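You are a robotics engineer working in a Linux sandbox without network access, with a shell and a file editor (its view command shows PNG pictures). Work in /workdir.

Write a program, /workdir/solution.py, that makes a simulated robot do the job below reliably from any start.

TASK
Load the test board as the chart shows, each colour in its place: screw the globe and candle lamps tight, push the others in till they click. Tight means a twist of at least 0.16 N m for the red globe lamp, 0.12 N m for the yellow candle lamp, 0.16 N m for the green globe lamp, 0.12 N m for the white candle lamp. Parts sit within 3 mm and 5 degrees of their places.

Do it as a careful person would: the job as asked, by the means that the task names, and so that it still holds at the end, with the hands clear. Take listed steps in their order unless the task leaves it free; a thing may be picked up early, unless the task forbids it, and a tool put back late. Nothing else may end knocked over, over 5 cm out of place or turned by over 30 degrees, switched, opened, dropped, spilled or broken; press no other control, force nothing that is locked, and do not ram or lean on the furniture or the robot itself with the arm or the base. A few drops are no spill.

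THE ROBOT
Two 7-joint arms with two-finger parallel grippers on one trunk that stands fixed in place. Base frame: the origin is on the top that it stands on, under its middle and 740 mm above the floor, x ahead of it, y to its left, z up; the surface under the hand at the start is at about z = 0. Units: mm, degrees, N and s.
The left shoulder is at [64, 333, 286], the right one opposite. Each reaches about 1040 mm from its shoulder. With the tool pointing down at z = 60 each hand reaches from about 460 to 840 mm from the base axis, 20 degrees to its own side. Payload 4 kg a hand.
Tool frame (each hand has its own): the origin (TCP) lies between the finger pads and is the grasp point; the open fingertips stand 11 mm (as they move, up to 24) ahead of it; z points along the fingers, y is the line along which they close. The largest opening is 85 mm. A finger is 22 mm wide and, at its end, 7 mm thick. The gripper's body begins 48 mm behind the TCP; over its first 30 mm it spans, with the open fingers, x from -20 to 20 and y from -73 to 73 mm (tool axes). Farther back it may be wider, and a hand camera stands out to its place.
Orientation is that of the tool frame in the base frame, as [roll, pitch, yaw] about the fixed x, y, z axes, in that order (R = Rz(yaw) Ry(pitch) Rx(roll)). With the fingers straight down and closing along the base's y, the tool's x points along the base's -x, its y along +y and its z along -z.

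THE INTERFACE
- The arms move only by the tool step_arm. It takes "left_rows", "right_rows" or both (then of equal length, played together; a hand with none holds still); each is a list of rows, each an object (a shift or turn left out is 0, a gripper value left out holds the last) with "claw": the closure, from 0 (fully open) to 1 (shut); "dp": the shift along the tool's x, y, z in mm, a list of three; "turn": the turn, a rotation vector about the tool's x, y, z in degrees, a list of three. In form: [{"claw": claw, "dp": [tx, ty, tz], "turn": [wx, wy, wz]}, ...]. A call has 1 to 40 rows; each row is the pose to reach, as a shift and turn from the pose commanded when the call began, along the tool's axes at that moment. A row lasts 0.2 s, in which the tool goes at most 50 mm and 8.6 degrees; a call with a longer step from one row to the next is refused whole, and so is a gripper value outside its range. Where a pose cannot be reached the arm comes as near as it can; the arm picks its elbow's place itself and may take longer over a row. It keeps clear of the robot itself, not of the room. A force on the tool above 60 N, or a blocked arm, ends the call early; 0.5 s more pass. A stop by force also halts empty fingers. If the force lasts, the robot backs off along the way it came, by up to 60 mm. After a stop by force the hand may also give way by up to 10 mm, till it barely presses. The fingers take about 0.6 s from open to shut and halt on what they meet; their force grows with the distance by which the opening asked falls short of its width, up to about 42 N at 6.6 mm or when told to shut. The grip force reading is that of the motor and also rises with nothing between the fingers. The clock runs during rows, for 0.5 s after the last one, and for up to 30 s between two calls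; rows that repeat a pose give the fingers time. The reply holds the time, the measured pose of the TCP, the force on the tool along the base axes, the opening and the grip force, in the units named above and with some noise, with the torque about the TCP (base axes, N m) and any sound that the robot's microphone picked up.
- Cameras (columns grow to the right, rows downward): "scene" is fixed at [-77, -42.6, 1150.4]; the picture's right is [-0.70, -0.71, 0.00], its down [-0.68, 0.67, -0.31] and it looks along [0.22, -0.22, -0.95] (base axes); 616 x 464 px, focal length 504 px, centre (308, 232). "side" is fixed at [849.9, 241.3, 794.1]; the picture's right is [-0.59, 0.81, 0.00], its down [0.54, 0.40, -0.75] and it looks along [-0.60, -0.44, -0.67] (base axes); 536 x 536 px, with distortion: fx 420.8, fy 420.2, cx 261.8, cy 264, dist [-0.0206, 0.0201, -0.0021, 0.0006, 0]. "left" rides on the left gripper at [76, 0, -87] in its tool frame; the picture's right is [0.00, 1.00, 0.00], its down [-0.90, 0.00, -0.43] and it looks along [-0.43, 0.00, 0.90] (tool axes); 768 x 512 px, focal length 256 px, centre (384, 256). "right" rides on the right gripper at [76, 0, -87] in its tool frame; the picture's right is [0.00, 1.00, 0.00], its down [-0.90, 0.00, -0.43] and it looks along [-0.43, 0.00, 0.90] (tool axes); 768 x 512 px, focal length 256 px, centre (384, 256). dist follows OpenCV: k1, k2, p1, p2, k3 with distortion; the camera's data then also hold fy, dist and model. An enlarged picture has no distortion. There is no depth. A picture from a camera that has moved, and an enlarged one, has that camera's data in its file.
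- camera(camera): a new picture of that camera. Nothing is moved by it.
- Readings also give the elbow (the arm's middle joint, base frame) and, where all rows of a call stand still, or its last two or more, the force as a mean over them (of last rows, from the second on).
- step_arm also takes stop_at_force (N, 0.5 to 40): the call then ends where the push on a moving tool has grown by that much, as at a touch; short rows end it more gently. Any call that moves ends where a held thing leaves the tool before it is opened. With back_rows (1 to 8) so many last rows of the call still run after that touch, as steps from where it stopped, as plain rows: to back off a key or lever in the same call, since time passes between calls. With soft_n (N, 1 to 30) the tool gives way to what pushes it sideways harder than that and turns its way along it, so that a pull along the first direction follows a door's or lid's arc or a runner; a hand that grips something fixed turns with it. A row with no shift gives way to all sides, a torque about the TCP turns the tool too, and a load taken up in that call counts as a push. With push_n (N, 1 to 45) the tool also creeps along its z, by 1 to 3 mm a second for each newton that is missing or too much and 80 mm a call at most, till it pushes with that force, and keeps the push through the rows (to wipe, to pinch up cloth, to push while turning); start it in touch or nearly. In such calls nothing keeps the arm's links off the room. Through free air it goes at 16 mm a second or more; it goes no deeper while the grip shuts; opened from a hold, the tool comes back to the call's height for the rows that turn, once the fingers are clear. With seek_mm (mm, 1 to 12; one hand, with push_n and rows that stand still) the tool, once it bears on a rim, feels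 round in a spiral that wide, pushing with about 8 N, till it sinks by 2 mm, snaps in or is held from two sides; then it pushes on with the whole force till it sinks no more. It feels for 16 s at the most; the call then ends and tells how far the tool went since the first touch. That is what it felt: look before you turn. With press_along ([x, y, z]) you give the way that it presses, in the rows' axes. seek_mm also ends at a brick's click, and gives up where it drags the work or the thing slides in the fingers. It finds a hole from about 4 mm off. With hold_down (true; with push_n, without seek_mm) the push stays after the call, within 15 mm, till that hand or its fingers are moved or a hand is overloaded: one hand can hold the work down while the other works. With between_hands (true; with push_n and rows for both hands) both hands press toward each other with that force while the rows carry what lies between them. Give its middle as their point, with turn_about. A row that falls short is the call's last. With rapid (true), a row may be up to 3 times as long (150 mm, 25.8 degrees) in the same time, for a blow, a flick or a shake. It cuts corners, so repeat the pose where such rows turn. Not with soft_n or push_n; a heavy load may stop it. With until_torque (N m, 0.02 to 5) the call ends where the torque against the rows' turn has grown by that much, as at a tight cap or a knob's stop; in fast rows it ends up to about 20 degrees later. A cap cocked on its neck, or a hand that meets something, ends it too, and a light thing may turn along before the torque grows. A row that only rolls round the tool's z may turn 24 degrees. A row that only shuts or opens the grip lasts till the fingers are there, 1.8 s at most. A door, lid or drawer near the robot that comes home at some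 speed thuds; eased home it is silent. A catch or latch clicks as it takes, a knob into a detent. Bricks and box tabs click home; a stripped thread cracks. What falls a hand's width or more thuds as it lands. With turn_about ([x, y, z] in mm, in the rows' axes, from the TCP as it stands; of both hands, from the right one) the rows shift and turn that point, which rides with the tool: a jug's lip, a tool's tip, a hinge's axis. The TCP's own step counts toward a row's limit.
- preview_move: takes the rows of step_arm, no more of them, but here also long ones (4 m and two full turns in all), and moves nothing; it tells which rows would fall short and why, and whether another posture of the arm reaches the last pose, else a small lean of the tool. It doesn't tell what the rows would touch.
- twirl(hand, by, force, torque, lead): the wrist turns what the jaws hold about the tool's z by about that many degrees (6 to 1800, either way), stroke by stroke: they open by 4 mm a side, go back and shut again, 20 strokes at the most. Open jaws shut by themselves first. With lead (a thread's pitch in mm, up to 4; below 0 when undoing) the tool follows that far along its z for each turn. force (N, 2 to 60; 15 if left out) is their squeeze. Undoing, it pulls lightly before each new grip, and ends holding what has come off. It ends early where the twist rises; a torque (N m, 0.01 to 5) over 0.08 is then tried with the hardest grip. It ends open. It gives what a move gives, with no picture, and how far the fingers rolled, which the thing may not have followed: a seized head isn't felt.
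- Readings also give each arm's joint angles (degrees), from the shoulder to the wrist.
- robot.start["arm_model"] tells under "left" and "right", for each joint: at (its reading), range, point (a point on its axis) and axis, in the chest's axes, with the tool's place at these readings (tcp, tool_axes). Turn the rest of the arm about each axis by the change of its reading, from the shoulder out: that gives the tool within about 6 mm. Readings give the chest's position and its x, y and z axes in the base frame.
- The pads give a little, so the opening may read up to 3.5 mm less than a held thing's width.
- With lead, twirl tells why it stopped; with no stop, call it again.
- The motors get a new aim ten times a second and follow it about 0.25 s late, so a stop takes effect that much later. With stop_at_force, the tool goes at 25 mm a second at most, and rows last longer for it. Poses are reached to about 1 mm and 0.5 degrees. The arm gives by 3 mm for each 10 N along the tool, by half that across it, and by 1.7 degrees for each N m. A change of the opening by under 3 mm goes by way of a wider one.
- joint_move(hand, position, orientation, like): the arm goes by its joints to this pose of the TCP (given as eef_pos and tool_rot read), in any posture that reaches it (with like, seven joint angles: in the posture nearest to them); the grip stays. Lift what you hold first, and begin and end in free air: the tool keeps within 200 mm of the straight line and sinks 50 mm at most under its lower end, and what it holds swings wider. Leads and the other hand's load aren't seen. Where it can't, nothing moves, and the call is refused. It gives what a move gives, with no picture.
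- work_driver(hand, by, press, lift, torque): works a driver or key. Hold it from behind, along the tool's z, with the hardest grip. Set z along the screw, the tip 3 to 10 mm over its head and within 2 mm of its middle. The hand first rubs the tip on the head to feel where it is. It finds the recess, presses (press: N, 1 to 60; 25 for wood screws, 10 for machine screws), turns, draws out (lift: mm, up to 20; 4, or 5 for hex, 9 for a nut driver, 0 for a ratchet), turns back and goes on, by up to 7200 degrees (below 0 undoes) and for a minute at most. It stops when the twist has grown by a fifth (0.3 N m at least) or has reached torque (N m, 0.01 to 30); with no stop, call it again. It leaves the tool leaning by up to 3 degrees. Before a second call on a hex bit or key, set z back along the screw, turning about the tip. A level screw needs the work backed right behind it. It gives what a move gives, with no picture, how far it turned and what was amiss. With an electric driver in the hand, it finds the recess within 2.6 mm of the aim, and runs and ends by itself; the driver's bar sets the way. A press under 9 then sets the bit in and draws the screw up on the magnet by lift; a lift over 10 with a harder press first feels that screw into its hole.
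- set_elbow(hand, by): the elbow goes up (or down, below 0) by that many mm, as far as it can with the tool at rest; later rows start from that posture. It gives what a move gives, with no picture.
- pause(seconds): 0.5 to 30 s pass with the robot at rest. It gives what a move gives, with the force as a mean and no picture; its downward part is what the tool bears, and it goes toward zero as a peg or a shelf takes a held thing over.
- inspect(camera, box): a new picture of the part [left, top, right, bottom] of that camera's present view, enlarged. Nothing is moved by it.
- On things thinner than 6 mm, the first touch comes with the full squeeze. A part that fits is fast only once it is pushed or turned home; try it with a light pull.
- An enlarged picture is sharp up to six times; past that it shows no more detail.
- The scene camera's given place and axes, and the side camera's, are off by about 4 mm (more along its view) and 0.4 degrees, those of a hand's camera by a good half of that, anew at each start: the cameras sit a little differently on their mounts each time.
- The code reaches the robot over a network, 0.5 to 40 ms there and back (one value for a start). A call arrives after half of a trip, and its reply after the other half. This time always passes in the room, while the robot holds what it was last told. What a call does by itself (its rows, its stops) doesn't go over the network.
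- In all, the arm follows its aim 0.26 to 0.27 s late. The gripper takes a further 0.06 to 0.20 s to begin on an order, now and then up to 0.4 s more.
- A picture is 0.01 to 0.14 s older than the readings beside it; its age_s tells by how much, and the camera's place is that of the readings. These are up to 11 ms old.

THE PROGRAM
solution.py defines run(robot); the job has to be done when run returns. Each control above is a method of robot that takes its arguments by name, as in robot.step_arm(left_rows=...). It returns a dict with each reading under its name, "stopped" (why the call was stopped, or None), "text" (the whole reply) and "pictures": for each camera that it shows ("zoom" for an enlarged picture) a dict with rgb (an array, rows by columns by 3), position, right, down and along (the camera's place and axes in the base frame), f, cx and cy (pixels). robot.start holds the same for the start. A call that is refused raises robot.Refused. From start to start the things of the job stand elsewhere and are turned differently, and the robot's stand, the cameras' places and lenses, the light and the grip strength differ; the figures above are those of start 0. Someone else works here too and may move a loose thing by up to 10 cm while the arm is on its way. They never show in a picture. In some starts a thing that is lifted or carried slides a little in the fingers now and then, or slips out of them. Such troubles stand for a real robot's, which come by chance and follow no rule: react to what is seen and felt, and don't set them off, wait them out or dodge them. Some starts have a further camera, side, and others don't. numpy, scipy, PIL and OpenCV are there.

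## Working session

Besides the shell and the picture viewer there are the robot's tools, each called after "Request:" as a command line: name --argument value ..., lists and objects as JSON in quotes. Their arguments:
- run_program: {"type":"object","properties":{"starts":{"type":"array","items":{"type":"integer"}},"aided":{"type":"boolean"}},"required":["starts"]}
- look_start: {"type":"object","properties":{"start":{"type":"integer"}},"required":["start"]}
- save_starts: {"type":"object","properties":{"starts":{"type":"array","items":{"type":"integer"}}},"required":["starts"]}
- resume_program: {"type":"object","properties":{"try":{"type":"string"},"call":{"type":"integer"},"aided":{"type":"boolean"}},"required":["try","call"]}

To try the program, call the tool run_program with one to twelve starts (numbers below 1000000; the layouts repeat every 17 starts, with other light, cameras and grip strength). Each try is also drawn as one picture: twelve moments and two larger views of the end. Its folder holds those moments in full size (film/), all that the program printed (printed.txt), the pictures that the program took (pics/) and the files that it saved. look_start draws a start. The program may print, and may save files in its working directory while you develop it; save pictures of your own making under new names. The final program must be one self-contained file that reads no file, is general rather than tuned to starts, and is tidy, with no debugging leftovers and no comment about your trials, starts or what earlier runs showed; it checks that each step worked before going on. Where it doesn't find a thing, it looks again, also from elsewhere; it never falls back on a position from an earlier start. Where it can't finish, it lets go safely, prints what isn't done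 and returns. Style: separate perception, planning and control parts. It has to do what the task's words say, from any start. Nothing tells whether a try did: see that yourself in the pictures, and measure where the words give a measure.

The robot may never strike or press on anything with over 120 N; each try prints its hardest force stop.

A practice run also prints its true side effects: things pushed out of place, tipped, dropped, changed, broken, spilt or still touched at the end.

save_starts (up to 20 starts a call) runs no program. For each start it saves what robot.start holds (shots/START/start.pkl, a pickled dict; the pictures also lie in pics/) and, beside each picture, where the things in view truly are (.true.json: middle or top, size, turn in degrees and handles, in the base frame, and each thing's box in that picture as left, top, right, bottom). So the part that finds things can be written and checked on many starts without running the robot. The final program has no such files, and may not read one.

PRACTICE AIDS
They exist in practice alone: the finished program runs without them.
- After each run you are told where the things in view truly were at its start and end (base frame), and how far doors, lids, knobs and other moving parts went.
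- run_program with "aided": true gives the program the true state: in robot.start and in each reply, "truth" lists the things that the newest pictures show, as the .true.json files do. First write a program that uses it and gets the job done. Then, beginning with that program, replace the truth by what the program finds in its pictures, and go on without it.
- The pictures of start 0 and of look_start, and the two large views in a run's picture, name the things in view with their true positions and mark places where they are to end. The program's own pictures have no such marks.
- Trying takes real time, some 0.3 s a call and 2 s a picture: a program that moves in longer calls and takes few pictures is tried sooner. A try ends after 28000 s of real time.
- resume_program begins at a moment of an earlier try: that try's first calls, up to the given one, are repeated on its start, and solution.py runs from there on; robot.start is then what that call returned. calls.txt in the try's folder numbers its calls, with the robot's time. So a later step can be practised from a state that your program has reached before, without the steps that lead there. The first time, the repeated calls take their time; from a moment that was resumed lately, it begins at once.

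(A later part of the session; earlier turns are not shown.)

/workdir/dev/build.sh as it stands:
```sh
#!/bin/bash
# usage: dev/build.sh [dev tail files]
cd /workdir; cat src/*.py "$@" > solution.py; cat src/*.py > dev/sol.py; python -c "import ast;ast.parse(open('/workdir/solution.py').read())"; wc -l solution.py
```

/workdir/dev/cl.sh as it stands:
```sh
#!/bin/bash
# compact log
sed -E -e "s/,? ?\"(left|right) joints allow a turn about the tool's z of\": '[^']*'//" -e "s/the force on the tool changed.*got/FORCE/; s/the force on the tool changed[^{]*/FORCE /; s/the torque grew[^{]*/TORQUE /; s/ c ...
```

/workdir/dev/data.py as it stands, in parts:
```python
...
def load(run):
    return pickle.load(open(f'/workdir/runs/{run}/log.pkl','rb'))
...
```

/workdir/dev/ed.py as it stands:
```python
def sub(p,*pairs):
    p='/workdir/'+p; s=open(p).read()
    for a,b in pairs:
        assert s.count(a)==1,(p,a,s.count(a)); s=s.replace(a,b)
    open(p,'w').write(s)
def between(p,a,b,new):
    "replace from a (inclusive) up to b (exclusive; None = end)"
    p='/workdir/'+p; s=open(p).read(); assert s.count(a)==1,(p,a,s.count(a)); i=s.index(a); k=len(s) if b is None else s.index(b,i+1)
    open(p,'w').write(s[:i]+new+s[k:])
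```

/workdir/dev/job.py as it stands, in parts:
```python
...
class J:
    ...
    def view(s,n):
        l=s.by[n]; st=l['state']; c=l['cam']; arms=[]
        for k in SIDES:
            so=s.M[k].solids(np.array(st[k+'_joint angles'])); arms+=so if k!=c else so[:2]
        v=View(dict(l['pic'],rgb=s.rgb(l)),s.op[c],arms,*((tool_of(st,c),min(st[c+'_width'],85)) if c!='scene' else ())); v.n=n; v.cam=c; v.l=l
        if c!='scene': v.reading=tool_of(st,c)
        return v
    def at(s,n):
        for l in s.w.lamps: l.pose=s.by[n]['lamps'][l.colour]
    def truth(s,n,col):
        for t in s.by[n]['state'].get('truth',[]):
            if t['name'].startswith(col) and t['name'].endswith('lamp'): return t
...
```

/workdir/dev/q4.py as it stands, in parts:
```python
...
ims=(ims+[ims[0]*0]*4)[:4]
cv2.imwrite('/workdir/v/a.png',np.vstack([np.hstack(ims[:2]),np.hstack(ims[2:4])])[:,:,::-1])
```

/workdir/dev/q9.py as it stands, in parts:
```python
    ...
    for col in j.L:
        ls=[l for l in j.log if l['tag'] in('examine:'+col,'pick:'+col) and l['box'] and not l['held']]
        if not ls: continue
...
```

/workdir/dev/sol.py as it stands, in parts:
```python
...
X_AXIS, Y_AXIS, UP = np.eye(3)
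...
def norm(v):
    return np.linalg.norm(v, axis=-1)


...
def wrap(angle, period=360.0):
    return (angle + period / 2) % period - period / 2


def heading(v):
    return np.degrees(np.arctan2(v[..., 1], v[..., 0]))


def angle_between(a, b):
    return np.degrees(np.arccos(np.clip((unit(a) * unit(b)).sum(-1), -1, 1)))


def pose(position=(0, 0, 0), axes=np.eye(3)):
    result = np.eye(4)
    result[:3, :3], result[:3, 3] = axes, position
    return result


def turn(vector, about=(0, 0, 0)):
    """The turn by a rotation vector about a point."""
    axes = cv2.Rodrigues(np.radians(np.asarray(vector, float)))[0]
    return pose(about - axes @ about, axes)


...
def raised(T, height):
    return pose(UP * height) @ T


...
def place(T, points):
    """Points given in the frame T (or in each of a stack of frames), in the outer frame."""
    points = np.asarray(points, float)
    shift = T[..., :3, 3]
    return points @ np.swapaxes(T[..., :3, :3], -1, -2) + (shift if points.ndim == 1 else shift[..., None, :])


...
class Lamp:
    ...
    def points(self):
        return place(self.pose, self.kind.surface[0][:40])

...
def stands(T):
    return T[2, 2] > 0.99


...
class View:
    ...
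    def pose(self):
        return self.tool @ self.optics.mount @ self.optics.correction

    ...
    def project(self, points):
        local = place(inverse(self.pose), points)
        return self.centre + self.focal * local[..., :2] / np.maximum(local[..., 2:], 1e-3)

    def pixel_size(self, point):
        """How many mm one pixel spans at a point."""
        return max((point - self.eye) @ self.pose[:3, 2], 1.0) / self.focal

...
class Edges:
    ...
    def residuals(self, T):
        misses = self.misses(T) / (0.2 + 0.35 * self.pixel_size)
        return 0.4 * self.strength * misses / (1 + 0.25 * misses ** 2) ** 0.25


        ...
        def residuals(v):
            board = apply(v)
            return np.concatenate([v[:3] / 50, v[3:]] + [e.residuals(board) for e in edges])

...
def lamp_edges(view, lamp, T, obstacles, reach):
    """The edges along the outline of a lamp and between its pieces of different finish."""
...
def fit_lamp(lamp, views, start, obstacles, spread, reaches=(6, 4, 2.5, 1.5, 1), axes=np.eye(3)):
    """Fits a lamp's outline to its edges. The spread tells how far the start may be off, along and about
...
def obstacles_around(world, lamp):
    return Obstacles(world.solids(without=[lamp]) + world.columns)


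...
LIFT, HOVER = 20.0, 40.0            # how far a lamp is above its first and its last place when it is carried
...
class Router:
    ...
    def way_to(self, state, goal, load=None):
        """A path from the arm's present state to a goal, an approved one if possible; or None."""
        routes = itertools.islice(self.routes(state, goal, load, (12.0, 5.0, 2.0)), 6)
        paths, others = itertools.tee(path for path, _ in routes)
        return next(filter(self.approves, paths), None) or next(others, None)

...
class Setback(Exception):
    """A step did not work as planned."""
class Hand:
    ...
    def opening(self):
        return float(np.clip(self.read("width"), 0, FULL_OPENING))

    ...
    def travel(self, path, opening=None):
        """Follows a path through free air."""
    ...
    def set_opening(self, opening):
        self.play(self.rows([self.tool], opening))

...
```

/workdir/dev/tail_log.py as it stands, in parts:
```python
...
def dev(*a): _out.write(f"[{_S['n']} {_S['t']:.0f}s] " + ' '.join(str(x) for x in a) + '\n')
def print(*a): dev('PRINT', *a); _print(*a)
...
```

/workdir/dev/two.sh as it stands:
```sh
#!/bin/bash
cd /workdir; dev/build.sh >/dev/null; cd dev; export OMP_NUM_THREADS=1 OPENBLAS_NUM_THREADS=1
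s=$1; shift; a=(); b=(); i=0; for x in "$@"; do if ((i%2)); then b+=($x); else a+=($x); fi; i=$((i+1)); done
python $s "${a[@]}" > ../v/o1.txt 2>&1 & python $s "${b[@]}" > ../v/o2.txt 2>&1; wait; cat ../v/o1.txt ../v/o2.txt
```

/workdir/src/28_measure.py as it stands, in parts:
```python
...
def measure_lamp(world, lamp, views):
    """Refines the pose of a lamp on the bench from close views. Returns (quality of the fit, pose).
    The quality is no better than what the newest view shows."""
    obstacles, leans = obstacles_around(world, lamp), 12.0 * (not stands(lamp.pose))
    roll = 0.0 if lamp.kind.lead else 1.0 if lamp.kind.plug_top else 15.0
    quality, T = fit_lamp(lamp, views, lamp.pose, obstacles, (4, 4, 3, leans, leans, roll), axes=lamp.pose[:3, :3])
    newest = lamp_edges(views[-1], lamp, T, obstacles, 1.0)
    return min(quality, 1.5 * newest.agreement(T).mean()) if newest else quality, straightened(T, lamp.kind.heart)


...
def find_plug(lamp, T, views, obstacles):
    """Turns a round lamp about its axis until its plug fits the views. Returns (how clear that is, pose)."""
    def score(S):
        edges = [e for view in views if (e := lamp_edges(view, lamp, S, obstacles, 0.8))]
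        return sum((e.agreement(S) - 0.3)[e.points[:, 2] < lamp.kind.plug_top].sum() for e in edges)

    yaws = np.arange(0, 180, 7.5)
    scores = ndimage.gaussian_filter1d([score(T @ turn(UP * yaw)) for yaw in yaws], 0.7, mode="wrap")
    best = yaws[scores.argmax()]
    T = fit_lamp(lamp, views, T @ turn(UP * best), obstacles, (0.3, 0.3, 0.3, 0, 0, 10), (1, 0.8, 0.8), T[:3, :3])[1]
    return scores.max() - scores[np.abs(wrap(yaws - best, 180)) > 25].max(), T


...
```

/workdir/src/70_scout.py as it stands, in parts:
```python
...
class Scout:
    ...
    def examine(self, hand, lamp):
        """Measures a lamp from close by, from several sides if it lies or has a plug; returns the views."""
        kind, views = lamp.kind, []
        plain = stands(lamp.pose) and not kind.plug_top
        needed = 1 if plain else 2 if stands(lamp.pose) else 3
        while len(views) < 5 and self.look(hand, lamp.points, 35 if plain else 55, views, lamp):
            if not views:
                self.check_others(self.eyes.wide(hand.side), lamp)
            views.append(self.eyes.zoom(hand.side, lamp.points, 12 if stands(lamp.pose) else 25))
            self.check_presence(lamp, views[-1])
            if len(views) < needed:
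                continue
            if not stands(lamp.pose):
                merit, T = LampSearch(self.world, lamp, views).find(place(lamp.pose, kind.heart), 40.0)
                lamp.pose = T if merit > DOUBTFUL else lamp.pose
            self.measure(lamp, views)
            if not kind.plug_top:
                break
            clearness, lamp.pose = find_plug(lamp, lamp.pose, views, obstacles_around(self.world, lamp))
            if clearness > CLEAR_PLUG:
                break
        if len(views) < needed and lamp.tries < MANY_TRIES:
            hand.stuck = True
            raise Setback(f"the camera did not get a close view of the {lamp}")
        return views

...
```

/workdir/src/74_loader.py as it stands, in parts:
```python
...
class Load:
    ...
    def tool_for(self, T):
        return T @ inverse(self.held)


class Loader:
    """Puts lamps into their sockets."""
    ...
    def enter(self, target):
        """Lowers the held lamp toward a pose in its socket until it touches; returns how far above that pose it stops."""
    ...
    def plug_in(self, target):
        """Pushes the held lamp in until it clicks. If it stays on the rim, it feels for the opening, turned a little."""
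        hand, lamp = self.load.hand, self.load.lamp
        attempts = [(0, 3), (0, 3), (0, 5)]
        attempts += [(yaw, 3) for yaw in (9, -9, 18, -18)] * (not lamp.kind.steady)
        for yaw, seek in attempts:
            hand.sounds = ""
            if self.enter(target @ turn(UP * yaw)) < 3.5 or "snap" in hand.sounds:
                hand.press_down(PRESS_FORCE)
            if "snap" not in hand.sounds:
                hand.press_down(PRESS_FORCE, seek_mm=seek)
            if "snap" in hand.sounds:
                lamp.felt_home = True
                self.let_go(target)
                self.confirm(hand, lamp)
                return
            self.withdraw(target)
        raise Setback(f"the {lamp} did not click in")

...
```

```bash
cd /workdir; grep -E "TW|stands_there|PRINT" runs/019_start58/dev.txt | cut -c1-140
```

```text
[86 133s] TW blue 0 90.0 Tz 0.01 F [ 1.3  2.  12.5] -90.0 0 0
[88 134s] TW blue 3 92.5 Tz -0.07 F [-1.2  2.5 15.9] -88.0 0 0
[90 136s] TW blue 6 95.7 Tz -0.28 F [ 0.3  4.4 13.9] -85.0 0 0
[92 137s] TW blue 9 98.0 Tz -0.69 F [-0.8  2.1 11.4] -83.0 0 0
[94 139s] TW blue 6 96.9 Tz -0.25 F [ 0.7  2.7 12.5] -84.0 0 0
[96 140s] TW blue 3 93.9 Tz 0.02 F [-0.8  1.7 12.5] -87.0 0 0
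[98 141s] TW blue 0 89.9 Tz 0.1 F [ 0.1  0.2 10.2] -90.0 0 0
[100 143s] TW blue -3 87.0 Tz 0.08 F [0.4 0.8 9.9] -93.0 0 0
[102 144s] TW blue -6 84.5 Tz 0.34 F [0.2 0.9 7.5] -96.0 0 0
[104 146s] TW blue -9 81.8 Tz 0.78 F [ 0.8 -1.4  7.2] -98.0 0 0
[106 147s] TW blue -6 83.0 Tz 0.35 F [-0.4 -0.6  7.5] -96.0 0 0
[108 148s] TW blue -3 86.3 Tz -0.04 F [0.8 0.2 7. ] -93.0 0 0
[110 150s] TW blue 0 89.6 Tz -0.07 F [0.8 1.2 4.7] -90.0 0 0
[113 153s]    stands_there blue True tip [249.1  80.   28. ] tilt 0.0 yaw 90.0 ERR(0) [ 0.1  0.  -0.5] tilt 0 dyaw -0.0 cpu 0.3
[141 187s] TW pink 0 -90.1 Tz 0.02 F [-3.3  2.2 14.5] 89.0 0 0
[143 189s] TW pink 3 -87.1 Tz -0.02 F [-2.8  1.5 13.5] 92.0 0 0
[145 190s] TW pink 6 -84.1 Tz -0.01 F [-0.4  1.4 14.3] 95.0 0 0
[147 191s] TW pink 9 -81.4 Tz -0.08 F [-0.9  1.8 10.6] 97.0 0 0
[149 193s] TW pink 6 -83.4 Tz 0.02 F [-2.3  2.8 10.9] 95.0 0 0
[151 194s] TW pink 3 -87.5 Tz 0.01 F [-3.7  2.2 14.7] 92.0 0 0
[153 196s] TW pink 0 -89.9 Tz 0.04 F [-4.1  1.4 11.4] 90.0 0 0
[155 197s] TW pink -3 -92.9 Tz 0.0 F [-4.2  1.1 10.1] 87.0 0 0
[157 198s] TW pink -6 -96.2 Tz 0.04 F [-3.4  2.8 11.2] 85.0 0 0
[159 200s] TW pink -9 -99.1 Tz 0.04 F [-4.2  1.  10.8] 82.0 0 0
[161 201s] TW pink -6 -96.4 Tz 0.01 F [-2.5  1.4 10.6] 85.0 0 0
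[163 202s] TW pink -3 -93.1 Tz -0.03 F [-4.2 -0.8  9.7] 88.0 0 0
[165 204s] TW pink 0 -90.2 Tz 0.0 F [-5.2  1.2 11.7] 90.0 0 0
[168 206s]    stands_there pink True tip [249.1 140.   28. ] tilt 0.0 yaw -90.0 ERR(0) [ 0.1  0.  -0. ] tilt 0 dyaw -0.0 cpu 0.1
[200 250s] TW purple 0 -90.1 Tz -0.04 F [-2.1  2.8 14.6] -89.0 0 0
[202 251s] TW purple 3 -87.0 Tz -0.01 F [-1.6  3.6 14.5] -85.0 0 0
[204 252s] TW purple 6 -84.2 Tz -0.05 F [-1.2  3.  11.5] -83.0 0 0
[206 254s] TW purple 9 -81.3 Tz -0.12 F [-0.7  2.1 12.3] -82.0 0 0
[208 255s] TW purple 6 -83.9 Tz -0.05 F [ 0.2  3.5 11.2] -84.0 0 0
[210 256s] TW purple 3 -86.9 Tz -0.05 F [-0.4  3.1 12. ] -87.0 0 0
[212 258s] TW purple 0 -90.1 Tz 0.05 F [-0.7  1.9 10.3] -89.0 0 0
[214 259s] TW purple -3 -93.1 Tz 0.03 F [-1.6  1.1 12.3] -92.0 0 0
[216 261s] TW purple -6 -96.3 Tz 0.03 F [-3.9  1.1 12.1] -95.0 0 0
[218 262s] TW purple -9 -98.8 Tz 0.02 F [-2.2  0.9  9.4] -96.0 0 0
[220 263s] TW purple -6 -96.6 Tz 0.0 F [-2.  -0.2 10. ] -94.0 0 0
[222 265s] TW purple -3 -92.8 Tz -0.02 F [-1.8  0.2  8.4] -91.0 0 0
[224 266s] TW purple 0 -90.2 Tz 0.0 F [-0.4 -0.3  7. ] -88.0 0 0
[227 269s]    stands_there purple True tip [249.  20.  28.] tilt 0.0 yaw -90.0 ERR(0) [ 0.  0. -0.] tilt 0 dyaw -2.0 cpu 0.2
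[254 306s] TW black 0 89.9 Tz 0.01 F [-1.1 -5.2 15. ] 90.0 0 0
[256 308s] TW black 3 91.9 Tz -0.46 F [-2.7 -4.  13.7] 90.0 0 0
[258 309s] TW black 6 95.5 Tz -0.63 F [-2.3 -2.9 14.2] 90.0 0 0
[260 310s] TW black 9 99.1 Tz -0.61 F [-1.4 -2.7 12. ] 90.0 0 0
[262 312s] TW black 6 96.4 Tz -0.34 F [-2.1 -3.1 12.2] 90.0 0 0
[264 313s] TW black 3 92.8 Tz -0.33 F [-2.1  0.3  9.9] 90.0 0 0
[266 314s] TW black 0 90.6 Tz -0.04 F [-3.1  1.7  9.1] 90.0 0 0
[268 316s] TW black -3 88.2 Tz 0.46 F [-2.3 -0.3  8.9] 90.0 0 0
[270 317s] TW black -6 83.9 Tz 0.65 F [-2.   1.9  8.7] 90.0 0 0
[272 318s] TW black -9 81.1 Tz 0.68 F [-1.8  1.9  7.7] 90.0 0 0
[274 320s] TW black -6 83.0 Tz 0.29 F [-2.7  3.3  6.1] 90.0 0 0
[276 321s] TW black -3 87.0 Tz 0.38 F [-4.1  3.3  4.9] 90.0 0 0
[278 323s] TW black 0 89.1 Tz -0.01 F [-3.   1.8  3.7] 90.0 0 0
[281 325s]    stands_there black True tip [249.1 200.   28. ] tilt 0.0 yaw 90.0 ERR(0) [ 0.1  0.  -0.5] tilt 0 dyaw -0.0 cpu 0.3
[286 333s] PRINT Not done: red globe lamp, green globe lamp, yellow candle lamp, white candle lamp, orange spot lamp, teal tube lamp.
```

```bash
cd /workdir/dev; cat > q11.py <<'E'
"collect plug-yaw cases"
from job import *
C=[]
for d in sorted(glob.glob('/workdir/runs/01[35679]_*/job.pkl')):
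    run=d.split('/')[-2]; j=J(run)
    for col in ('pink','purple','blue','orange'):
        groups=[]; 
        for l in j.log:
            if l['tag']=='examine:'+col and l['box']:
                if groups and l['n']-groups[-1][-1]<9: groups[-1].append(l['n'])
                else: groups.append([l['n']])
        for g in groups:
            t=j.truth(g[-1],col); nxt=[l for l in j.log if l['n']>g[-1] and l['lamps'][col] is not None]
            if not t or t['tilt']>3 or len(g)<2 or not nxt: continue
            T=nxt[0]['lamps'][col]
            if norm(T[:2,3]-t['centre'][:2])>3: continue
            C.append((run,col,g,nxt[0]['n'],float(wrap(heading(T[:3,0])-t['yaw'],180))))
pickle.dump(C,open('/workdir/v/plugs.pkl','wb'))
for cols in (('pink','purple'),('blue','orange')):
    for n in (2,3,4,5):
        e=[round(c[4],1) for c in C if c[1] in cols and len(c[2])==n]
        if e: print(cols,n,len(e),'rms %.2f'%np.sqrt(np.mean(np.square(e))),sorted(e,key=abs)[-8:])
rows=[]
for run,col,g,n,e in sorted([c for c in C if c[1] in('pink','purple')],key=lambda c:-abs(c[4]))[:6]:
    j=J(run); j.at(n); lamp=j.L[col]; T=lamp.pose; ob=obstacles_around(j.w,lamp); ims=[]
    for m in g[:2]:
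        v=j.view(m); px=v.project(place(T,UP*8)[None])[0]; k=256/(30/v.pixel_size(T[:3,3]))
        M=np.array([[k,0,128-k*px[0]],[0,k,128-k*px[1]]]); a=cv2.warpAffine(v.rgb,M,(256,256),flags=cv2.INTER_CUBIC)
        E=lamp_edges(v,lamp,T,ob,0.8)
        h=cv2.convexHull((((v.project(place(T@turn(UP*-e),lamp.kind.pieces[0].corners))-px)*k+128)*16).astype(np.int32)); cv2.polylines(a,[h],True,(255,0,255),1,cv2.LINE_AA,4)
        for p,w in zip(E.found,E.strength): cv2.circle(a,tuple(map(int,((p-px)*k+128).round())),1,(255,255,0) if w>.3 else (255,0,0),-1)
        cv2.putText(a,f'{e:.1f} px{v.pixel_size(T[:3,3]):.2f} sl{angle_between(v.eye-T[:3,3],UP):.0f}',(3,14),0,.45,(255,255,255),1); ims.append(a)
    rows.append(np.hstack(ims))
cv2.imwrite('/workdir/v/a.png',np.vstack([np.hstack(rows[i:i+2]) for i in (0,2,4)])[:,:,::-1])
E
OMP_NUM_THREADS=1 python q11.py
```

```text
('pink', 'purple') 2 52 rms 1.79 [-2.7, 2.7, -2.9, -3.0, 3.6, 4.3, 4.4, 4.7]
('pink', 'purple') 3 3 rms 0.82 [0.0, -0.9, -1.1]
('pink', 'purple') 4 4 rms 1.27 [0.0, 1.1, -1.1, -2.0]
('blue', 'orange') 2 51 rms 1.31 [-1.2, 1.5, 1.6, -1.9, -2.5, -3.9, -4.4, -4.5]
```

View /workdir/v/a.png

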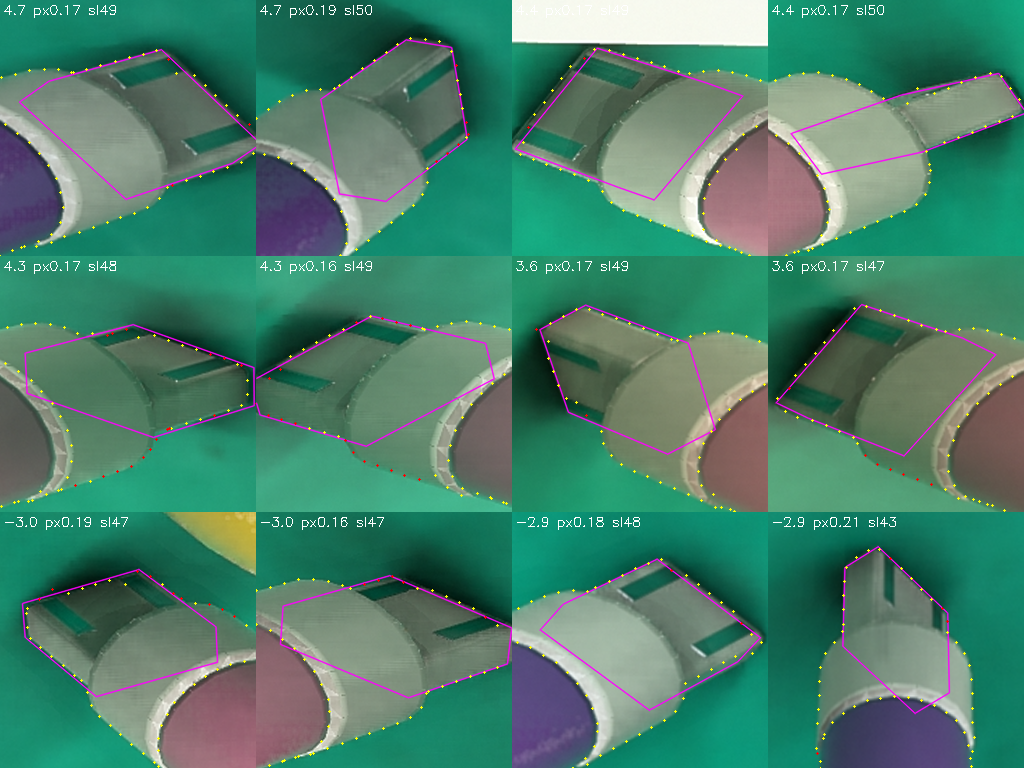

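```bash
cd /workdir/dev; cat > q12.py <<'E'
from job import *
C=pickle.load(open('/workdir/v/plugs.pkl','rb')); cols=sys.argv[1].split(',')
def joint(lamp,T,views,ob,shift=0.7,reaches=(1,0.8,0.6),top=99,pw=1):
    values=np.zeros(1+3*len(views))
    def poses(v): return [pose(s*shift)@T@turn(UP*v[0]*10) for s in v[1:].reshape(-1,3)]
    for reach in reaches:
        edges=[lamp_edges(view,lamp,S,ob,reach) for view,S in zip(views,poses(values))]
        def res(v): return np.concatenate([v]+[e.residuals(S)*(e.points[:,2]<top)*np.where(e.points[:,2]<lamp.kind.plug_top,pw,1) for e,S in zip(edges,poses(v)) if e])
        values=least_squares(res,values,max_nfev=8).x
    return T@turn(UP*values[0]*10)
R=collections.defaultdict(list)
for run,col,g,n,e in C:
    if col not in cols: continue
    j=J(run); j.at(n); lamp=j.L[col]; T=lamp.pose; ob=obstacles_around(j.w,lamp); V=[j.view(m) for m in g]
    err=lambda S: e+wrap(heading(S[:3,0])-heading(T[:3,0]))
    R['now'].append(e)
    R['each'].append(np.mean([err(fit_lamp(lamp,[v],T,ob,(1,1,1,0,0,10),(1,.8,.8),T[:3,:3])[1]) for v in V]))
    R['joint'].append(err(joint(lamp,T,V,ob)))
    R['joint30'].append(err(joint(lamp,T,V,ob,top=26)))
    R['jointplug'].append(err(joint(lamp,T,V,ob,top=lamp.kind.plug_top)))
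    R['jointplug2'].append(err(joint(lamp,T,V,ob,top=lamp.kind.plug_top,pw=2)))
    R['joint26w2'].append(err(joint(lamp,T,V,ob,top=26,pw=2)))
for k,e in R.items(): print(cols,k,'mean %.2f rms %.2f'%(np.mean(e),np.sqrt(np.mean(np.square(e)))),np.array(sorted(e,key=abs)[-7:]))
E
./two.sh q12.py pink,purple blue,orange
```

```text
['pink', 'purple'] now mean 0.38 rms 1.72 [-2.7 -2.9 -3.   3.6  4.3  4.4  4.7]
['pink', 'purple'] each mean 0.31 rms 1.62 [-2.3  2.4 -2.5  3.1  3.9  4.6  5.2]
['pink', 'purple'] joint mean 0.33 rms 1.46 [ 2.3  2.5  2.7 -2.7  2.9  3.4  4.3]
['pink', 'purple'] joint30 mean 0.22 rms 1.02 [ 1.6 -1.9  2.   2.   2.1  2.6  3. ]
['pink', 'purple'] jointplug mean 0.14 rms 1.97 [-3.4  3.4 -3.4 -3.7 -4.   5.4  5.9]
['pink', 'purple'] jointplug2 mean 0.36 rms 2.81 [ 4.6 -4.6 -4.6  5.2  5.3  5.7 11.2]
['pink', 'purple'] joint26w2 mean 0.13 rms 1.19 [-1.7  2.  -2.   2.3  2.4 -2.5  2.5]
['blue', 'orange'] now mean -0.26 rms 1.31 [ 1.5  1.6 -1.9 -2.5 -3.9 -4.4 -4.5]
['blue', 'orange'] each mean -0.09 rms 0.64 [ 0.7 -0.7  1.  -1.2 -1.5 -1.8 -2.4]
['blue', 'orange'] joint mean -0.10 rms 0.61 [-0.7  1.  -1.1 -1.2 -1.6 -1.8 -1.8]
['blue', 'orange'] joint30 mean -0.06 rms 0.71 [-1.1  1.1  1.1  1.1 -1.2 -1.3 -2.2]
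['blue', 'orange'] jointplug mean -0.02 rms 0.68 [-0.9 -1.2  1.2 -1.2  1.3  1.3 -1.8]
['blue', 'orange'] jointplug2 mean 0.04 rms 0.70 [ 0.9 -0.9  1.2  1.3 -1.4 -1.9  2.1]
['blue', 'orange'] joint26w2 mean 0.01 rms 0.78 [-1.   1.1 -1.1  1.3 -2.   2.2 -2.6]
```

```bash
cd /workdir/dev; python - <<'E'
from ed import *
sub('src/28_measure.py',('''    roll = 0.0 if lamp.kind.lead else 1.0 if lamp.kind.plug_top else 15.0
''','''    roll = 0.0 if lamp.kind.lead or lamp.kind.plug_top else 15.0
'''),('''    T = fit_lamp(lamp, views, T @ turn(UP * best), obstacles, (0.3, 0.3, 0.3, 0, 0, 10), (1, 0.8, 0.8), T[:3, :3])[1]
    return scores.max() - scores[np.abs(wrap(yaws - best, 180)) > 25].max(), T
''','''    clearness = scores.max() - scores[np.abs(wrap(yaws - best, 180)) > 25].max()
    return clearness, fit_plug(lamp, T @ turn(UP * best), views, obstacles)


def fit_plug(lamp, T, views, obstacles):
    """Fits the turn of a round lamp to the edges of its base. Each view may see the lamp shifted a little."""
    def poses(v):
        return [pose(0.7 * shift) @ T @ turn(UP * 10 * v[0]) for shift in v[1:].reshape(-1, 3)]

    values = np.zeros(1 + 3 * len(views))
    for reach in (1.0, 1.0, 0.8, 0.6):
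        edges = [lamp_edges(view, lamp, S, obstacles, reach) for view, S in zip(views, poses(values))]

        def residuals(v):
            return np.concatenate([v] + [e.residuals(S)[e.points[:, 2] < lamp.kind.plug_top + 14]
                                         for e, S in zip(edges, poses(v)) if e])

        values = least_squares(residuals, values, max_nfev=8).x
    return T @ turn(UP * 10 * values[0])
'''))
sub('src/70_scout.py',('''        needed = 1 if plain else 2 if stands(lamp.pose) else 3
''','''        needed = 1 if plain else 3
'''))
E
cat > q12.py <<'E'
from job import *
C=pickle.load(open('/workdir/v/plugs.pkl','rb')); cols=sys.argv[1].split(',')
R=collections.defaultdict(list); rng=np.random.default_rng(0)
for run,col,g,n,e in C:
    if col not in cols: continue
    j=J(run); j.at(n); lamp=j.L[col]; T=lamp.pose; ob=obstacles_around(j.w,lamp); V=[j.view(m) for m in g]
    lamp.pose=T@turn(UP*rng.uniform(0,180)); lamp.pose=measure_lamp(j.w,lamp,V)[1]
    c,S=find_plug(lamp,lamp.pose,V,ob); R[len(g)].append(wrap(e+heading(S[:3,0])-heading(T[:3,0]),180))
for k,e in R.items(): print(cols,k,len(e),'mean %.2f rms %.2f'%(np.mean(e),np.sqrt(np.mean(np.square(e)))),np.array(sorted(e,key=abs)[-7:]))
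E
./two.sh q12.py pink,purple blue,orange
```

```text
['pink', 'purple'] 2 52 mean 0.18 rms 1.13 [-2.1  2.1  2.1  2.4  2.5 -2.8  2.9]
['pink', 'purple'] 3 3 mean -0.06 rms 0.98 [-0.7 -0.8  1.3]
['pink', 'purple'] 4 4 mean -0.95 rms 1.06 [-0.2 -0.9 -1.1 -1.5]
['blue', 'orange'] 2 51 mean 0.02 rms 0.89 [-1.1 -1.2 -1.2  1.8 -1.9  1.9 -2.8]
```

```bash
cd /workdir/dev; python - <<'E'
from ed import *
sub('src/74_loader.py',('''        """Pushes the held lamp in until it clicks. If it stays on the rim, it feels for the opening, turned a little."""
''','''        """Pushes the held lamp in until it clicks. If it stays on the rim, it feels for the opening."""
'''),('''        attempts = [(0, 3), (0, 3), (0, 5)]
        attempts += [(yaw, 3) for yaw in (9, -9, 18, -18)] * (not lamp.kind.steady)
        for yaw, seek in attempts:
''','''        for seek in (3, 3, 5, 5):
'''),('self.enter(target @ turn(UP * yaw)) < 3.5','self.enter(target) < 3.5'))
sub('dev/tail_log.py',("> 1700","> 2800"))
E
cat > tail_drop.py <<'E'

_carry = Loader.carry
_rng = np.random.default_rng(); _dropped = []
def _c(self, target, socket=None):
    load = self.load
    if socket is None or load.lamp.colour in _dropped or len(_dropped) >= 3 or _rng.random() > 0.4: return _carry(self, target, socket)
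    _dropped.append(load.lamp.colour)
    router = self.cell.router(load.hand, [load.lamp], socket)
    path = router.way_to(load.hand.state, raised(load.tool_for(target), HOVER), place(load.held, load.lamp.kind.skin))
    load.hand.travel(path[:int(_rng.uniform(0, 1) * len(path))])
    dev('DROP', load.lamp.colour, load.pose[:3, 3])
    load.hand.set_opening(load.hold.width + 10); load.hand.set_opening(0)
    raise Setback('injected drop')
Loader.carry = _c
E
cd ..; dev/build.sh dev/tail_log.py dev/tail_drop.py
```

```text
2597 solution.py
```

Request:
run_program --starts '[53,57,59,61,64,67]' --aided true

```text
start 53: the program ran to its end; ended at 1477 s after 985 calls; force stops 0; side effects: none; picture: runs/020_start53/film.png
truly, at the start (base frame, mm): blue spot lamp middle [479.0, -321.0, 24.0], turned 173.0 degrees; orange spot lamp middle [382.0, 23.0, 24.0], turned -93.0 degrees; pink capsule lamp middle [144.0, -188.0, 29.0], turned 77.0 degrees; purple capsule lamp middle [419.0, -68.0, 29.0], turned 49.0 degrees; red globe lamp middle [319.0, -446.0, 50.0], turned 96.0 degrees; yellow candle lamp middle [201.0, 166.0, 47.0], turned -168.0 degrees; green globe lamp middle [547.0, 221.0, 44.0], turned -16.0 degrees; white candle lamp middle [98.0, -417.0, 47.0], turned 15.0 degrees; black tube lamp middle [83.0, 99.0, 51.0], turned -27.0 degrees; teal tube lamp middle [130.0, -274.0, 51.0], turned -73.0 degrees; loading chart middle [559.0, -64.0, 133.0], turned -90.0 degrees; lamp carrier middle [310.0, 265.0, 13.0], turned -90.0 degrees
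truly, at the end (base frame, mm): blue spot lamp middle [249.0, -20.0, 52.0], turned -91.0 degrees; orange spot lamp middle [249.0, -140.0, 52.0], turned -90.0 degrees; pink capsule lamp middle [249.0, 40.0, 57.0], turned 88.0 degrees; purple capsule lamp middle [249.0, -80.0, 57.0], turned 86.0 degrees; red globe lamp middle [325.0, 76.0, 72.0], turned -175.0 degrees; yellow candle lamp middle [325.0, -8.0, 75.0], turned 35.0 degrees; green globe lamp middle [325.0, -92.0, 72.0], turned -59.0 degrees; white candle lamp middle [325.0, -176.0, 75.0], turned -21.0 degrees; black tube lamp middle [249.0, 100.0, 79.0], turned -90.0 degrees; teal tube lamp middle [249.0, -200.0, 79.0], turned -90.0 degrees
Setback: injected drop.
Setback: injected drop.
Setback: the fingers did not close on the yellow candle lamp as they should.
Setback: the fingers did not close on the yellow candle lamp as they should.
Setback: the fingers did not close on the yellow candle lamp as they should.
Setback: injected drop.
Setback: the fingers did not close on the yellow candle lamp as they should.
Setback: the fingers did not close on the yellow candle lamp as they should.
All lamps are in their sockets.

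start 57: the program ran to its end; ended at 1375 s after 858 calls; force stops 0; side effects: none; picture: runs/020_start57/film.png
truly, at the start (base frame, mm): blue spot lamp middle [190.0, -592.0, 24.0], turned -109.0 degrees; orange spot lamp middle [498.0, 79.0, 24.0], turned -74.0 degrees; pink capsule lamp middle [480.0, -622.0, 29.0], turned 27.0 degrees; purple capsule lamp middle [179.0, -69.0, 29.0], turned 110.0 degrees; red globe lamp middle [388.0, -204.0, 44.0], turned 37.0 degrees; yellow candle lamp middle [399.0, 229.0, 47.0], turned 11.0 degrees; green globe lamp middle [138.0, 93.0, 44.0], turned -164.0 degrees; white candle lamp middle [297.0, -735.0, 47.0], turned -171.0 degrees; black tube lamp middle [84.0, 24.0, 51.0], turned 130.0 degrees; teal tube lamp middle [412.0, -274.0, 51.0], turned 12.0 degrees; lamp carrier middle [310.0, 65.0, 13.0], turned -90.0 degrees; loading chart middle [573.0, -244.0, 133.0], turned -86.0 degrees; lamp carrier middle [310.0, -565.0, 13.0], turned -90.0 degrees
truly, at the end (base frame, mm): blue spot lamp middle [335.0, -173.0, 35.0], turned 78.0 degrees; orange spot lamp middle [249.0, -340.0, 52.0], turned -90.0 degrees; pink capsule lamp middle [249.0, -160.0, 57.0], turned 89.0 degrees; purple capsule lamp middle [249.0, -280.0, 57.0], turned 90.0 degrees; red globe lamp middle [325.0, -124.0, 72.0], turned 53.0 degrees; yellow candle lamp middle [325.0, -208.0, 75.0], turned -35.0 degrees; green globe lamp middle [325.0, -292.0, 72.0], turned 130.0 degrees; white candle lamp middle [325.0, -376.0, 75.0], turned -108.0 degrees; black tube lamp middle [249.0, -100.0, 79.0], turned -90.0 degrees; teal tube lamp middle [249.0, -400.0, 79.0], turned -93.0 degrees
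Setback: injected drop.
Setback: injected drop.
Setback: the blue spot lamp is no longer where it was.
Setback: injected drop.
Setback: no way was found to move the blue spot lamp.
Setback: no way was found to move the blue spot lamp.
Setback: no way was found to move the blue spot lamp.
Setback: no way was found to move the blue spot lamp.
Setback: no way was found to move the blue spot lamp.
Setback: no way was found to move the blue spot lamp.
Setback: no way was found to move the blue spot lamp.
Not done: blue spot lamp.

start 59: the program ran to its end; ended at 1482 s after 952 calls; force stops 0; side effects: none; picture: runs/020_start59/film.png
truly, at the start (base frame, mm): blue spot lamp middle [156.0, -110.0, 24.0], turned -33.0 degrees; orange spot lamp middle [205.0, 535.0, 24.0], turned -2.0 degrees; pink capsule lamp middle [437.0, -235.0, 29.0], turned 158.0 degrees; purple capsule lamp middle [513.0, 641.0, 29.0], turned -92.0 degrees; red globe lamp middle [416.0, -20.0, 50.0], turned 100.0 degrees; yellow candle lamp middle [322.0, 484.0, 53.0], turned -63.0 degrees; green globe lamp middle [408.0, 388.0, 44.0], turned -169.0 degrees; white candle lamp middle [170.0, 45.0, 47.0], turned -123.0 degrees; black tube lamp middle [83.0, 611.0, 51.0], turned -44.0 degrees; teal tube lamp middle [215.0, -221.0, 51.0], turned 141.0 degrees; lamp carrier middle [350.0, -61.0, 13.0], turned -93.0 degrees; lamp carrier middle [338.0, 558.0, 13.0], turned -92.0 degrees; loading chart middle [573.0, 247.0, 133.0], turned -92.0 degrees; parts crate middle [620.0, -210.0, 45.0], turned -92.0 degrees
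truly, at the end (base frame, mm): blue spot lamp middle [249.0, 280.0, 52.0], turned -89.0 degrees; orange spot lamp middle [249.0, 160.0, 52.0], turned -89.0 degrees; pink capsule lamp middle [249.0, 340.0, 57.0], turned -91.0 degrees; purple capsule lamp middle [249.0, 220.0, 57.0], turned -89.0 degrees; red globe lamp middle [325.0, 376.0, 72.0], turned 164.0 degrees; yellow candle lamp middle [325.0, 292.0, 75.0], turned 170.0 degrees; green globe lamp middle [325.0, 208.0, 72.0], turned -159.0 degrees; white candle lamp middle [325.0, 124.0, 75.0], turned 66.0 degrees; black tube lamp middle [249.0, 400.0, 79.0], turned 90.0 degrees; teal tube lamp middle [249.0, 100.0, 79.0], turned 90.0 degrees
Setback: injected drop.
Setback: the fingers did not close on the white candle lamp as they should.
Setback: injected drop.
Setback: no way was found to move the black tube lamp.
Setback: the orange spot lamp could not be measured.
Setback: injected drop.
Setback: the teal tube lamp could not be measured.
All lamps are in their sockets.

start 61: the program ran to its end; ended at 1376 s after 860 calls; force stops 0; side effects: none; picture: runs/020_start61/film.png
truly, at the start (base frame, mm): blue spot lamp middle [205.0, -319.0, 30.0], turned -64.0 degrees; orange spot lamp middle [179.0, 421.0, 24.0], turned 92.0 degrees; pink capsule lamp middle [437.0, -404.0, 29.0], turned -144.0 degrees; purple capsule lamp middle [67.0, 63.0, 29.0], turned 164.0 degrees; red globe lamp middle [297.0, -179.0, 50.0], turned 119.0 degrees; yellow candle lamp middle [434.0, 420.0, 47.0], turned -112.0 degrees; green globe lamp middle [72.0, 220.0, 44.0], turned -164.0 degrees; white candle lamp middle [161.0, -117.0, 47.0], turned -10.0 degrees; black tube lamp middle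 [427.0, 480.0, 51.0], turned 89.0 degrees; teal tube lamp middle [464.0, -221.0, 51.0], turned 36.0 degrees; parts crate middle [620.0, -410.0, 45.0], turned -92.0 degrees; loading chart middle [561.0, 113.0, 133.0], turned -80.0 degrees; lamp carrier middle [272.0, -265.0, 13.0], turned -98.0 degrees; lamp carrier middle [310.0, 365.0, 13.0], turned -90.0 degrees
truly, at the end (base frame, mm): blue spot lamp middle [249.0, 80.0, 52.0], turned -90.0 degrees; orange spot lamp middle [249.0, -40.0, 52.0], turned 89.0 degrees; pink capsule lamp middle [249.0, 140.0, 57.0], turned -91.0 degrees; purple capsule lamp middle [249.0, 20.0, 57.0], turned 91.0 degrees; red globe lamp middle [325.0, 176.0, 72.0], turned 140.0 degrees; yellow candle lamp middle [325.0, 92.0, 75.0], turned -160.0 degrees; green globe lamp middle [325.0, 8.0, 72.0], turned 49.0 degrees; white candle lamp middle [325.0, -76.0, 75.0], turned 15.0 degrees; black tube lamp middle [298.0, 210.0, 37.0], turned -115.0 degrees; teal tube lamp middle [249.0, -100.0, 79.0], turned 90.0 degrees
Setback: injected drop.
Setback: injected drop.
Setback: injected drop.
Setback: no way was found to move the black tube lamp.
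Setback: no way was found to move the black tube lamp.
Setback: no way was found to move the black tube lamp.
Setback: no way was found to move the black tube lamp.
Setback: no way was found to move the black tube lamp.
Setback: no way was found to move the black tube lamp.
Setback: no way was found to move the black tube lamp.
Setback: no way was found to move the black tube lamp.
Setback: no way was found to move the black tube lamp.
Not done: black tube lamp.

start 64: the program ran to its end; ended at 1083 s after 684 calls; force stops 0; side effects: none; picture: runs/020_start64/film.png
truly, at the start (base frame, mm): blue spot lamp middle [182.0, -546.0, 24.0], turned -113.0 degrees; orange spot lamp middle [513.0, 280.0, 24.0], turned 78.0 degrees; pink capsule lamp middle [206.0, -330.0, 29.0], turned -42.0 degrees; purple capsule lamp middle [362.0, 350.0, 35.0], turned 54.0 degrees; red globe lamp middle [403.0, 20.0, 44.0], turned -137.0 degrees; yellow candle lamp middle [156.0, 439.0, 47.0], turned 47.0 degrees; green globe lamp middle [172.0, 319.0, 44.0], turned -129.0 degrees; white candle lamp middle [291.0, -502.0, 47.0], turned 12.0 degrees; black tube lamp middle [434.0, 345.0, 51.0], turned -153.0 degrees; teal tube lamp middle [406.0, -349.0, 51.0], turned -144.0 degrees; loading chart middle [594.0, -95.0, 133.0], turned -102.0 degrees; lamp carrier middle [310.0, -365.0, 13.0], turned -90.0 degrees; parts crate middle [620.0, -510.0, 45.0], turned -92.0 degrees; lamp carrier middle [310.0, 265.0, 13.0], turned -90.0 degrees
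truly, at the end (base frame, mm): blue spot lamp middle [249.0, -20.0, 52.0], turned -90.0 degrees; orange spot lamp middle [249.0, -140.0, 52.0], turned 90.0 degrees; pink capsule lamp middle [249.0, 40.0, 57.0], turned -90.0 degrees; purple capsule lamp middle [249.0, -80.0, 57.0], turned -91.0 degrees; red globe lamp middle [325.0, 76.0, 72.0], turned -118.0 degrees; yellow candle lamp middle [325.0, -8.0, 75.0], turned -155.0 degrees; green globe lamp middle [325.0, -92.0, 72.0], turned 39.0 degrees; white candle lamp middle [325.0, -176.0, 75.0], turned 128.0 degrees; black tube lamp middle [249.0, 100.0, 79.0], turned 90.0 degrees; teal tube lamp middle [249.0, -200.0, 79.0], turned -90.0 degrees
Setback: injected drop.
Setback: no clear way was found.
Setback: no clear way was found.
Setback: no clear way was found.
Setback: no clear way was found.
Setback: the camera did not get a close view of the red globe lamp.
Setback: injected drop.
Setback: injected drop.
All lamps are in their sockets.

start 67: the program ran to its end; ended at 2044 s after 1241 calls; force stops 0; side effects: none; picture: runs/020_start67/film.png
truly, at the start (base frame, mm): blue spot lamp middle [288.0, -355.0, 17.0], turned -40.0 degrees; orange spot lamp middle [386.0, 175.0, 24.0], turned 104.0 degrees; pink capsule lamp middle [152.0, -76.0, 29.0], turned 166.0 degrees; purple capsule lamp middle [145.0, 370.0, 29.0], turned 110.0 degrees; red globe lamp middle [320.0, -213.0, 44.0], turned -55.0 degrees; yellow candle lamp middle [115.0, 126.0, 47.0], turned 157.0 degrees; green globe lamp middle [450.0, 287.0, 44.0], turned 79.0 degrees; white candle lamp middle [228.0, -396.0, 47.0], turned 15.0 degrees; black tube lamp middle [141.0, 271.0, 51.0], turned -59.0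 degrees; teal tube lamp middle [234.0, -279.0, 51.0], turned 53.0 degrees; loading chart middle [585.0, -82.0, 133.0], turned -82.0 degrees; lamp carrier middle [362.0, -328.0, 13.0], turned -94.0 degrees; parts crate middle [620.0, -460.0, 45.0], turned -92.0 degrees; lamp carrier middle [310.0, 315.0, 13.0], turned -90.0 degrees
truly, at the end (base frame, mm): blue spot lamp middle [266.0, -267.0, 24.0], turned 170.0 degrees; orange spot lamp middle [249.0, -90.0, 52.0], turned 91.0 degrees; pink capsule lamp middle [249.0, 90.0, 57.0], turned 89.0 degrees; purple capsule lamp middle [249.0, -30.0, 57.0], turned -89.0 degrees; red globe lamp middle [325.0, 126.0, 72.0], turned -113.0 degrees; yellow candle lamp middle [325.0, 42.0, 75.0], turned 34.0 degrees; green globe lamp middle [325.0, -42.0, 72.0], turned 32.0 degrees; white candle lamp middle [325.0, -126.0, 75.0], turned 160.0 degrees; black tube lamp middle [249.0, 150.0, 79.0], turned 90.0 degrees; teal tube lamp middle [249.0, -150.0, 79.0], turned 91.0 degrees
Setback: injected drop.
Setback: injected drop.
Setback: injected drop.
Setback: the blue spot lamp was not found.
Setback: the blue spot lamp was not found.
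Setback: the blue spot lamp was not found.
Setback: the blue spot lamp was not found.
Setback: the teal tube lamp is no longer where it was.
Setback: the teal tube lamp is no longer where it was.
Setback: the teal tube lamp could not be measured.
Setback: the blue spot lamp was not found.
Setback: the blue spot lamp was not found.
Setback: the blue spot lamp was not found.
Setback: the blue spot lamp was not found.
Not done: blue spot lamp.
```

```bash
cd /workdir; cat dev/ctx.sh; echo; grep -E "DROP" runs/020_*/dev.txt | cut -c1-100; echo; awk "/>> examine:purple/{f=1} f{print} /stands_there purple/{f=0}" runs/020_start53/dev.txt | grep -E "find_plug|measure_|enter|stands_there|plan_transfer" | cut -c1-200 | tail -12
```

```text
#!/bin/bash
# ctx.sh RUN before after [pattern]: context of the setbacks
/workdir/dev/cl.sh /workdir/runs/$1/dev.txt | grep -v "PREVIEW\|set_elbow" | grep -B${2:-6} -A${3:-2} "${4:-Setback}" | sed -E "s/'press_along': array\([^)]*\),? ?//; s/hand out of reach, approached as far as the arm can/OOR/; s/'stop_at_force'/saf/; s/'the (left|right) tool went sinc?e?'/went/" | cut -c1-${5:-190}

runs/020_start53/dev.txt:[79 135s] DROP white [ 239.6 -407.8  110.5]
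runs/020_start53/dev.txt:[307 511s] DROP yellow [199.6 165.  101.1]
runs/020_start53/dev.txt:[631 974s] DROP pink [ 143.2 -189.    67.5]
runs/020_start57/dev.txt:[69 108s] DROP red [ 388.1 -202.7   80.1]
runs/020_start57/dev.txt:[191 274s] DROP green [138.4  92.2  48.7]
runs/020_start57/dev.txt:[567 858s] DROP blue [ 246.2 -219.3   93.9]
runs/020_start59/dev.txt:[340 522s] DROP white [170.   46.   24.1]
runs/020_start59/dev.txt:[586 903s] DROP black [222.2 431.9  67.5]
runs/020_start59/dev.txt:[676 1075s] DROP orange [244.5 501.9 166.7]
runs/020_start61/dev.txt:[68 107s] DROP red [ 296.8 -179.4   24.9]
runs/020_start61/dev.txt:[499 739s] DROP orange [242.6  51.2  68.6]
runs/020_start61/dev.txt:[575 864s] DROP black [291.  271.3  68.6]
runs/020_start64/dev.txt:[77 142s] DROP yellow [353.9 306.8  76.2]
runs/020_start64/dev.txt:[311 529s] DROP white [ 291.5 -500.9   76.7]
runs/020_start64/dev.txt:[416 679s] DROP blue [ 223.5 -530.2  147.5]
runs/020_start67/dev.txt:[160 270s] DROP red [352.9  43.1 129.3]
runs/020_start67/dev.txt:[290 472s] DROP green [449.5 285.6  78.5]
runs/020_start67/dev.txt:[511 822s] DROP blue [ 381.8 -201.3  151.1]

[688 1050s]    measure_lamp purple 3 q 0.55 tip [418.8 -68.4   0.5] tilt 0.0 yaw 115.0 ERR(0) [-0.2 -0.4  0.5] tilt 0 dyaw 66.0 cpu 0.3
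[688 1050s]    find_plug purple 8.7 tip [418.8 -68.4   0.5] tilt 0.0 yaw -127.1 ERR(0) [-0.2 -0.4  0.5] tilt 0 dyaw 3.9 cpu 0.9
[689 1050s]    plan_transfer right socket lean 0 w 16.4 open 38.4 at [-0.  -0.  51.6] cost 0.1 cpu 0.5
[692 1055s]    measure_lamp purple 4 q 0.61 tip [418.8 -68.3   0.5] tilt 0.0 yaw -127.1 ERR(0) [-0.2 -0.3  0.5] tilt 0 dyaw 3.9 cpu 0.4
[695 1059s]    measure_lamp purple 5 q 0.59 tip [418.8 -68.2   0.6] tilt 0.0 yaw -127.1 ERR(0) [-0.2 -0.2  0.6] tilt 0 dyaw 3.9 cpu 0.3
[700 1064s]    measure_held purple q 0.65 d [0.  0.1 0.1] [-0.1 -0.1  0. ] tip [418.9 -67.7  20.5] tilt 0.1 yaw -127.1 ERR(0) [-0.   0.3  0.5] tilt 1 dyaw 3.9 cpu 0.7
[703 1068s]    measure_held purple q 0.55 d [-0.2 -0.   0.1] [-0.1 -0.2  0. ] tip [249.4 -79.5  66.9] tilt 0.3 yaw -90.2 ERR(0) [-0.5 -0.4 -0.1] tilt 1 dyaw 3.8 cpu 0.7
[708 1074s]    enter 0.6 off [-0.3  0.1] cpu 0.8
[712 1078s]    stands_there purple True tip [249.  -80.1  28. ] tilt 0.0 yaw -90.1 ERR(0) [-0.  -0.1 -0. ] tilt 0 dyaw 3.9 cpu 0.2
```

```bash
cd /workdir; awk '/DROP blue/{f=1} f' runs/020_start67/dev.txt | grep -E "find |PRINT|>> find|measure_lamp" | cut -c1-190 | head -30
```

```text
[513 825s] PRINT Setback: injected drop.
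[514 826s] >> find_again:blue
[523 834s]    find blue 0.00 None cpu 0.0
[526 835s]    find blue 0.00 None cpu 6.2
[529 845s]    find blue 0.00 None cpu 6.3
[532 854s]    find blue 0.00 None cpu 5.5
[535 863s]    find blue 0.00 None cpu 5.4
[539 875s]    find blue 0.00 None cpu 6.0
[542 882s]    find blue 0.00 None cpu 4.6
[545 890s]    find blue 0.00 None cpu 2.7
[548 895s]    find blue 0.00 None cpu 2.7
[551 902s]    find blue 0.00 None cpu 2.1
[554 907s]    find blue 0.00 None cpu 0.4
[558 914s]    find blue 0.00 None cpu 0.4
[561 918s]    find blue 0.00 None cpu 1.5
[569 936s]    find blue 0.00 None cpu 1.5
[572 940s]    find blue 0.00 None cpu 2.3
[575 945s]    find blue 0.00 None cpu 1.6
[575 945s] PRINT Setback: the blue spot lamp was not found.
[575 945s] >> find_again:blue
[586 957s]    find blue 0.00 None cpu 3.8
[589 963s]    find blue 0.00 None cpu 5.3
[592 972s]    find blue 0.00 None cpu 4.3
[595 979s]    find blue 0.00 None cpu 4.0
[598 986s]    find blue 0.00 None cpu 5.3
[601 993s]    find blue 0.00 None cpu 6.3
[604 1002s]    find blue 0.00 None cpu 6.9
[607 1014s]    find blue 0.00 None cpu 1.2
[610 1017s]    find blue 0.00 None cpu 1.7
[613 1022s]    find blue 0.00 None cpu 1.9
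```

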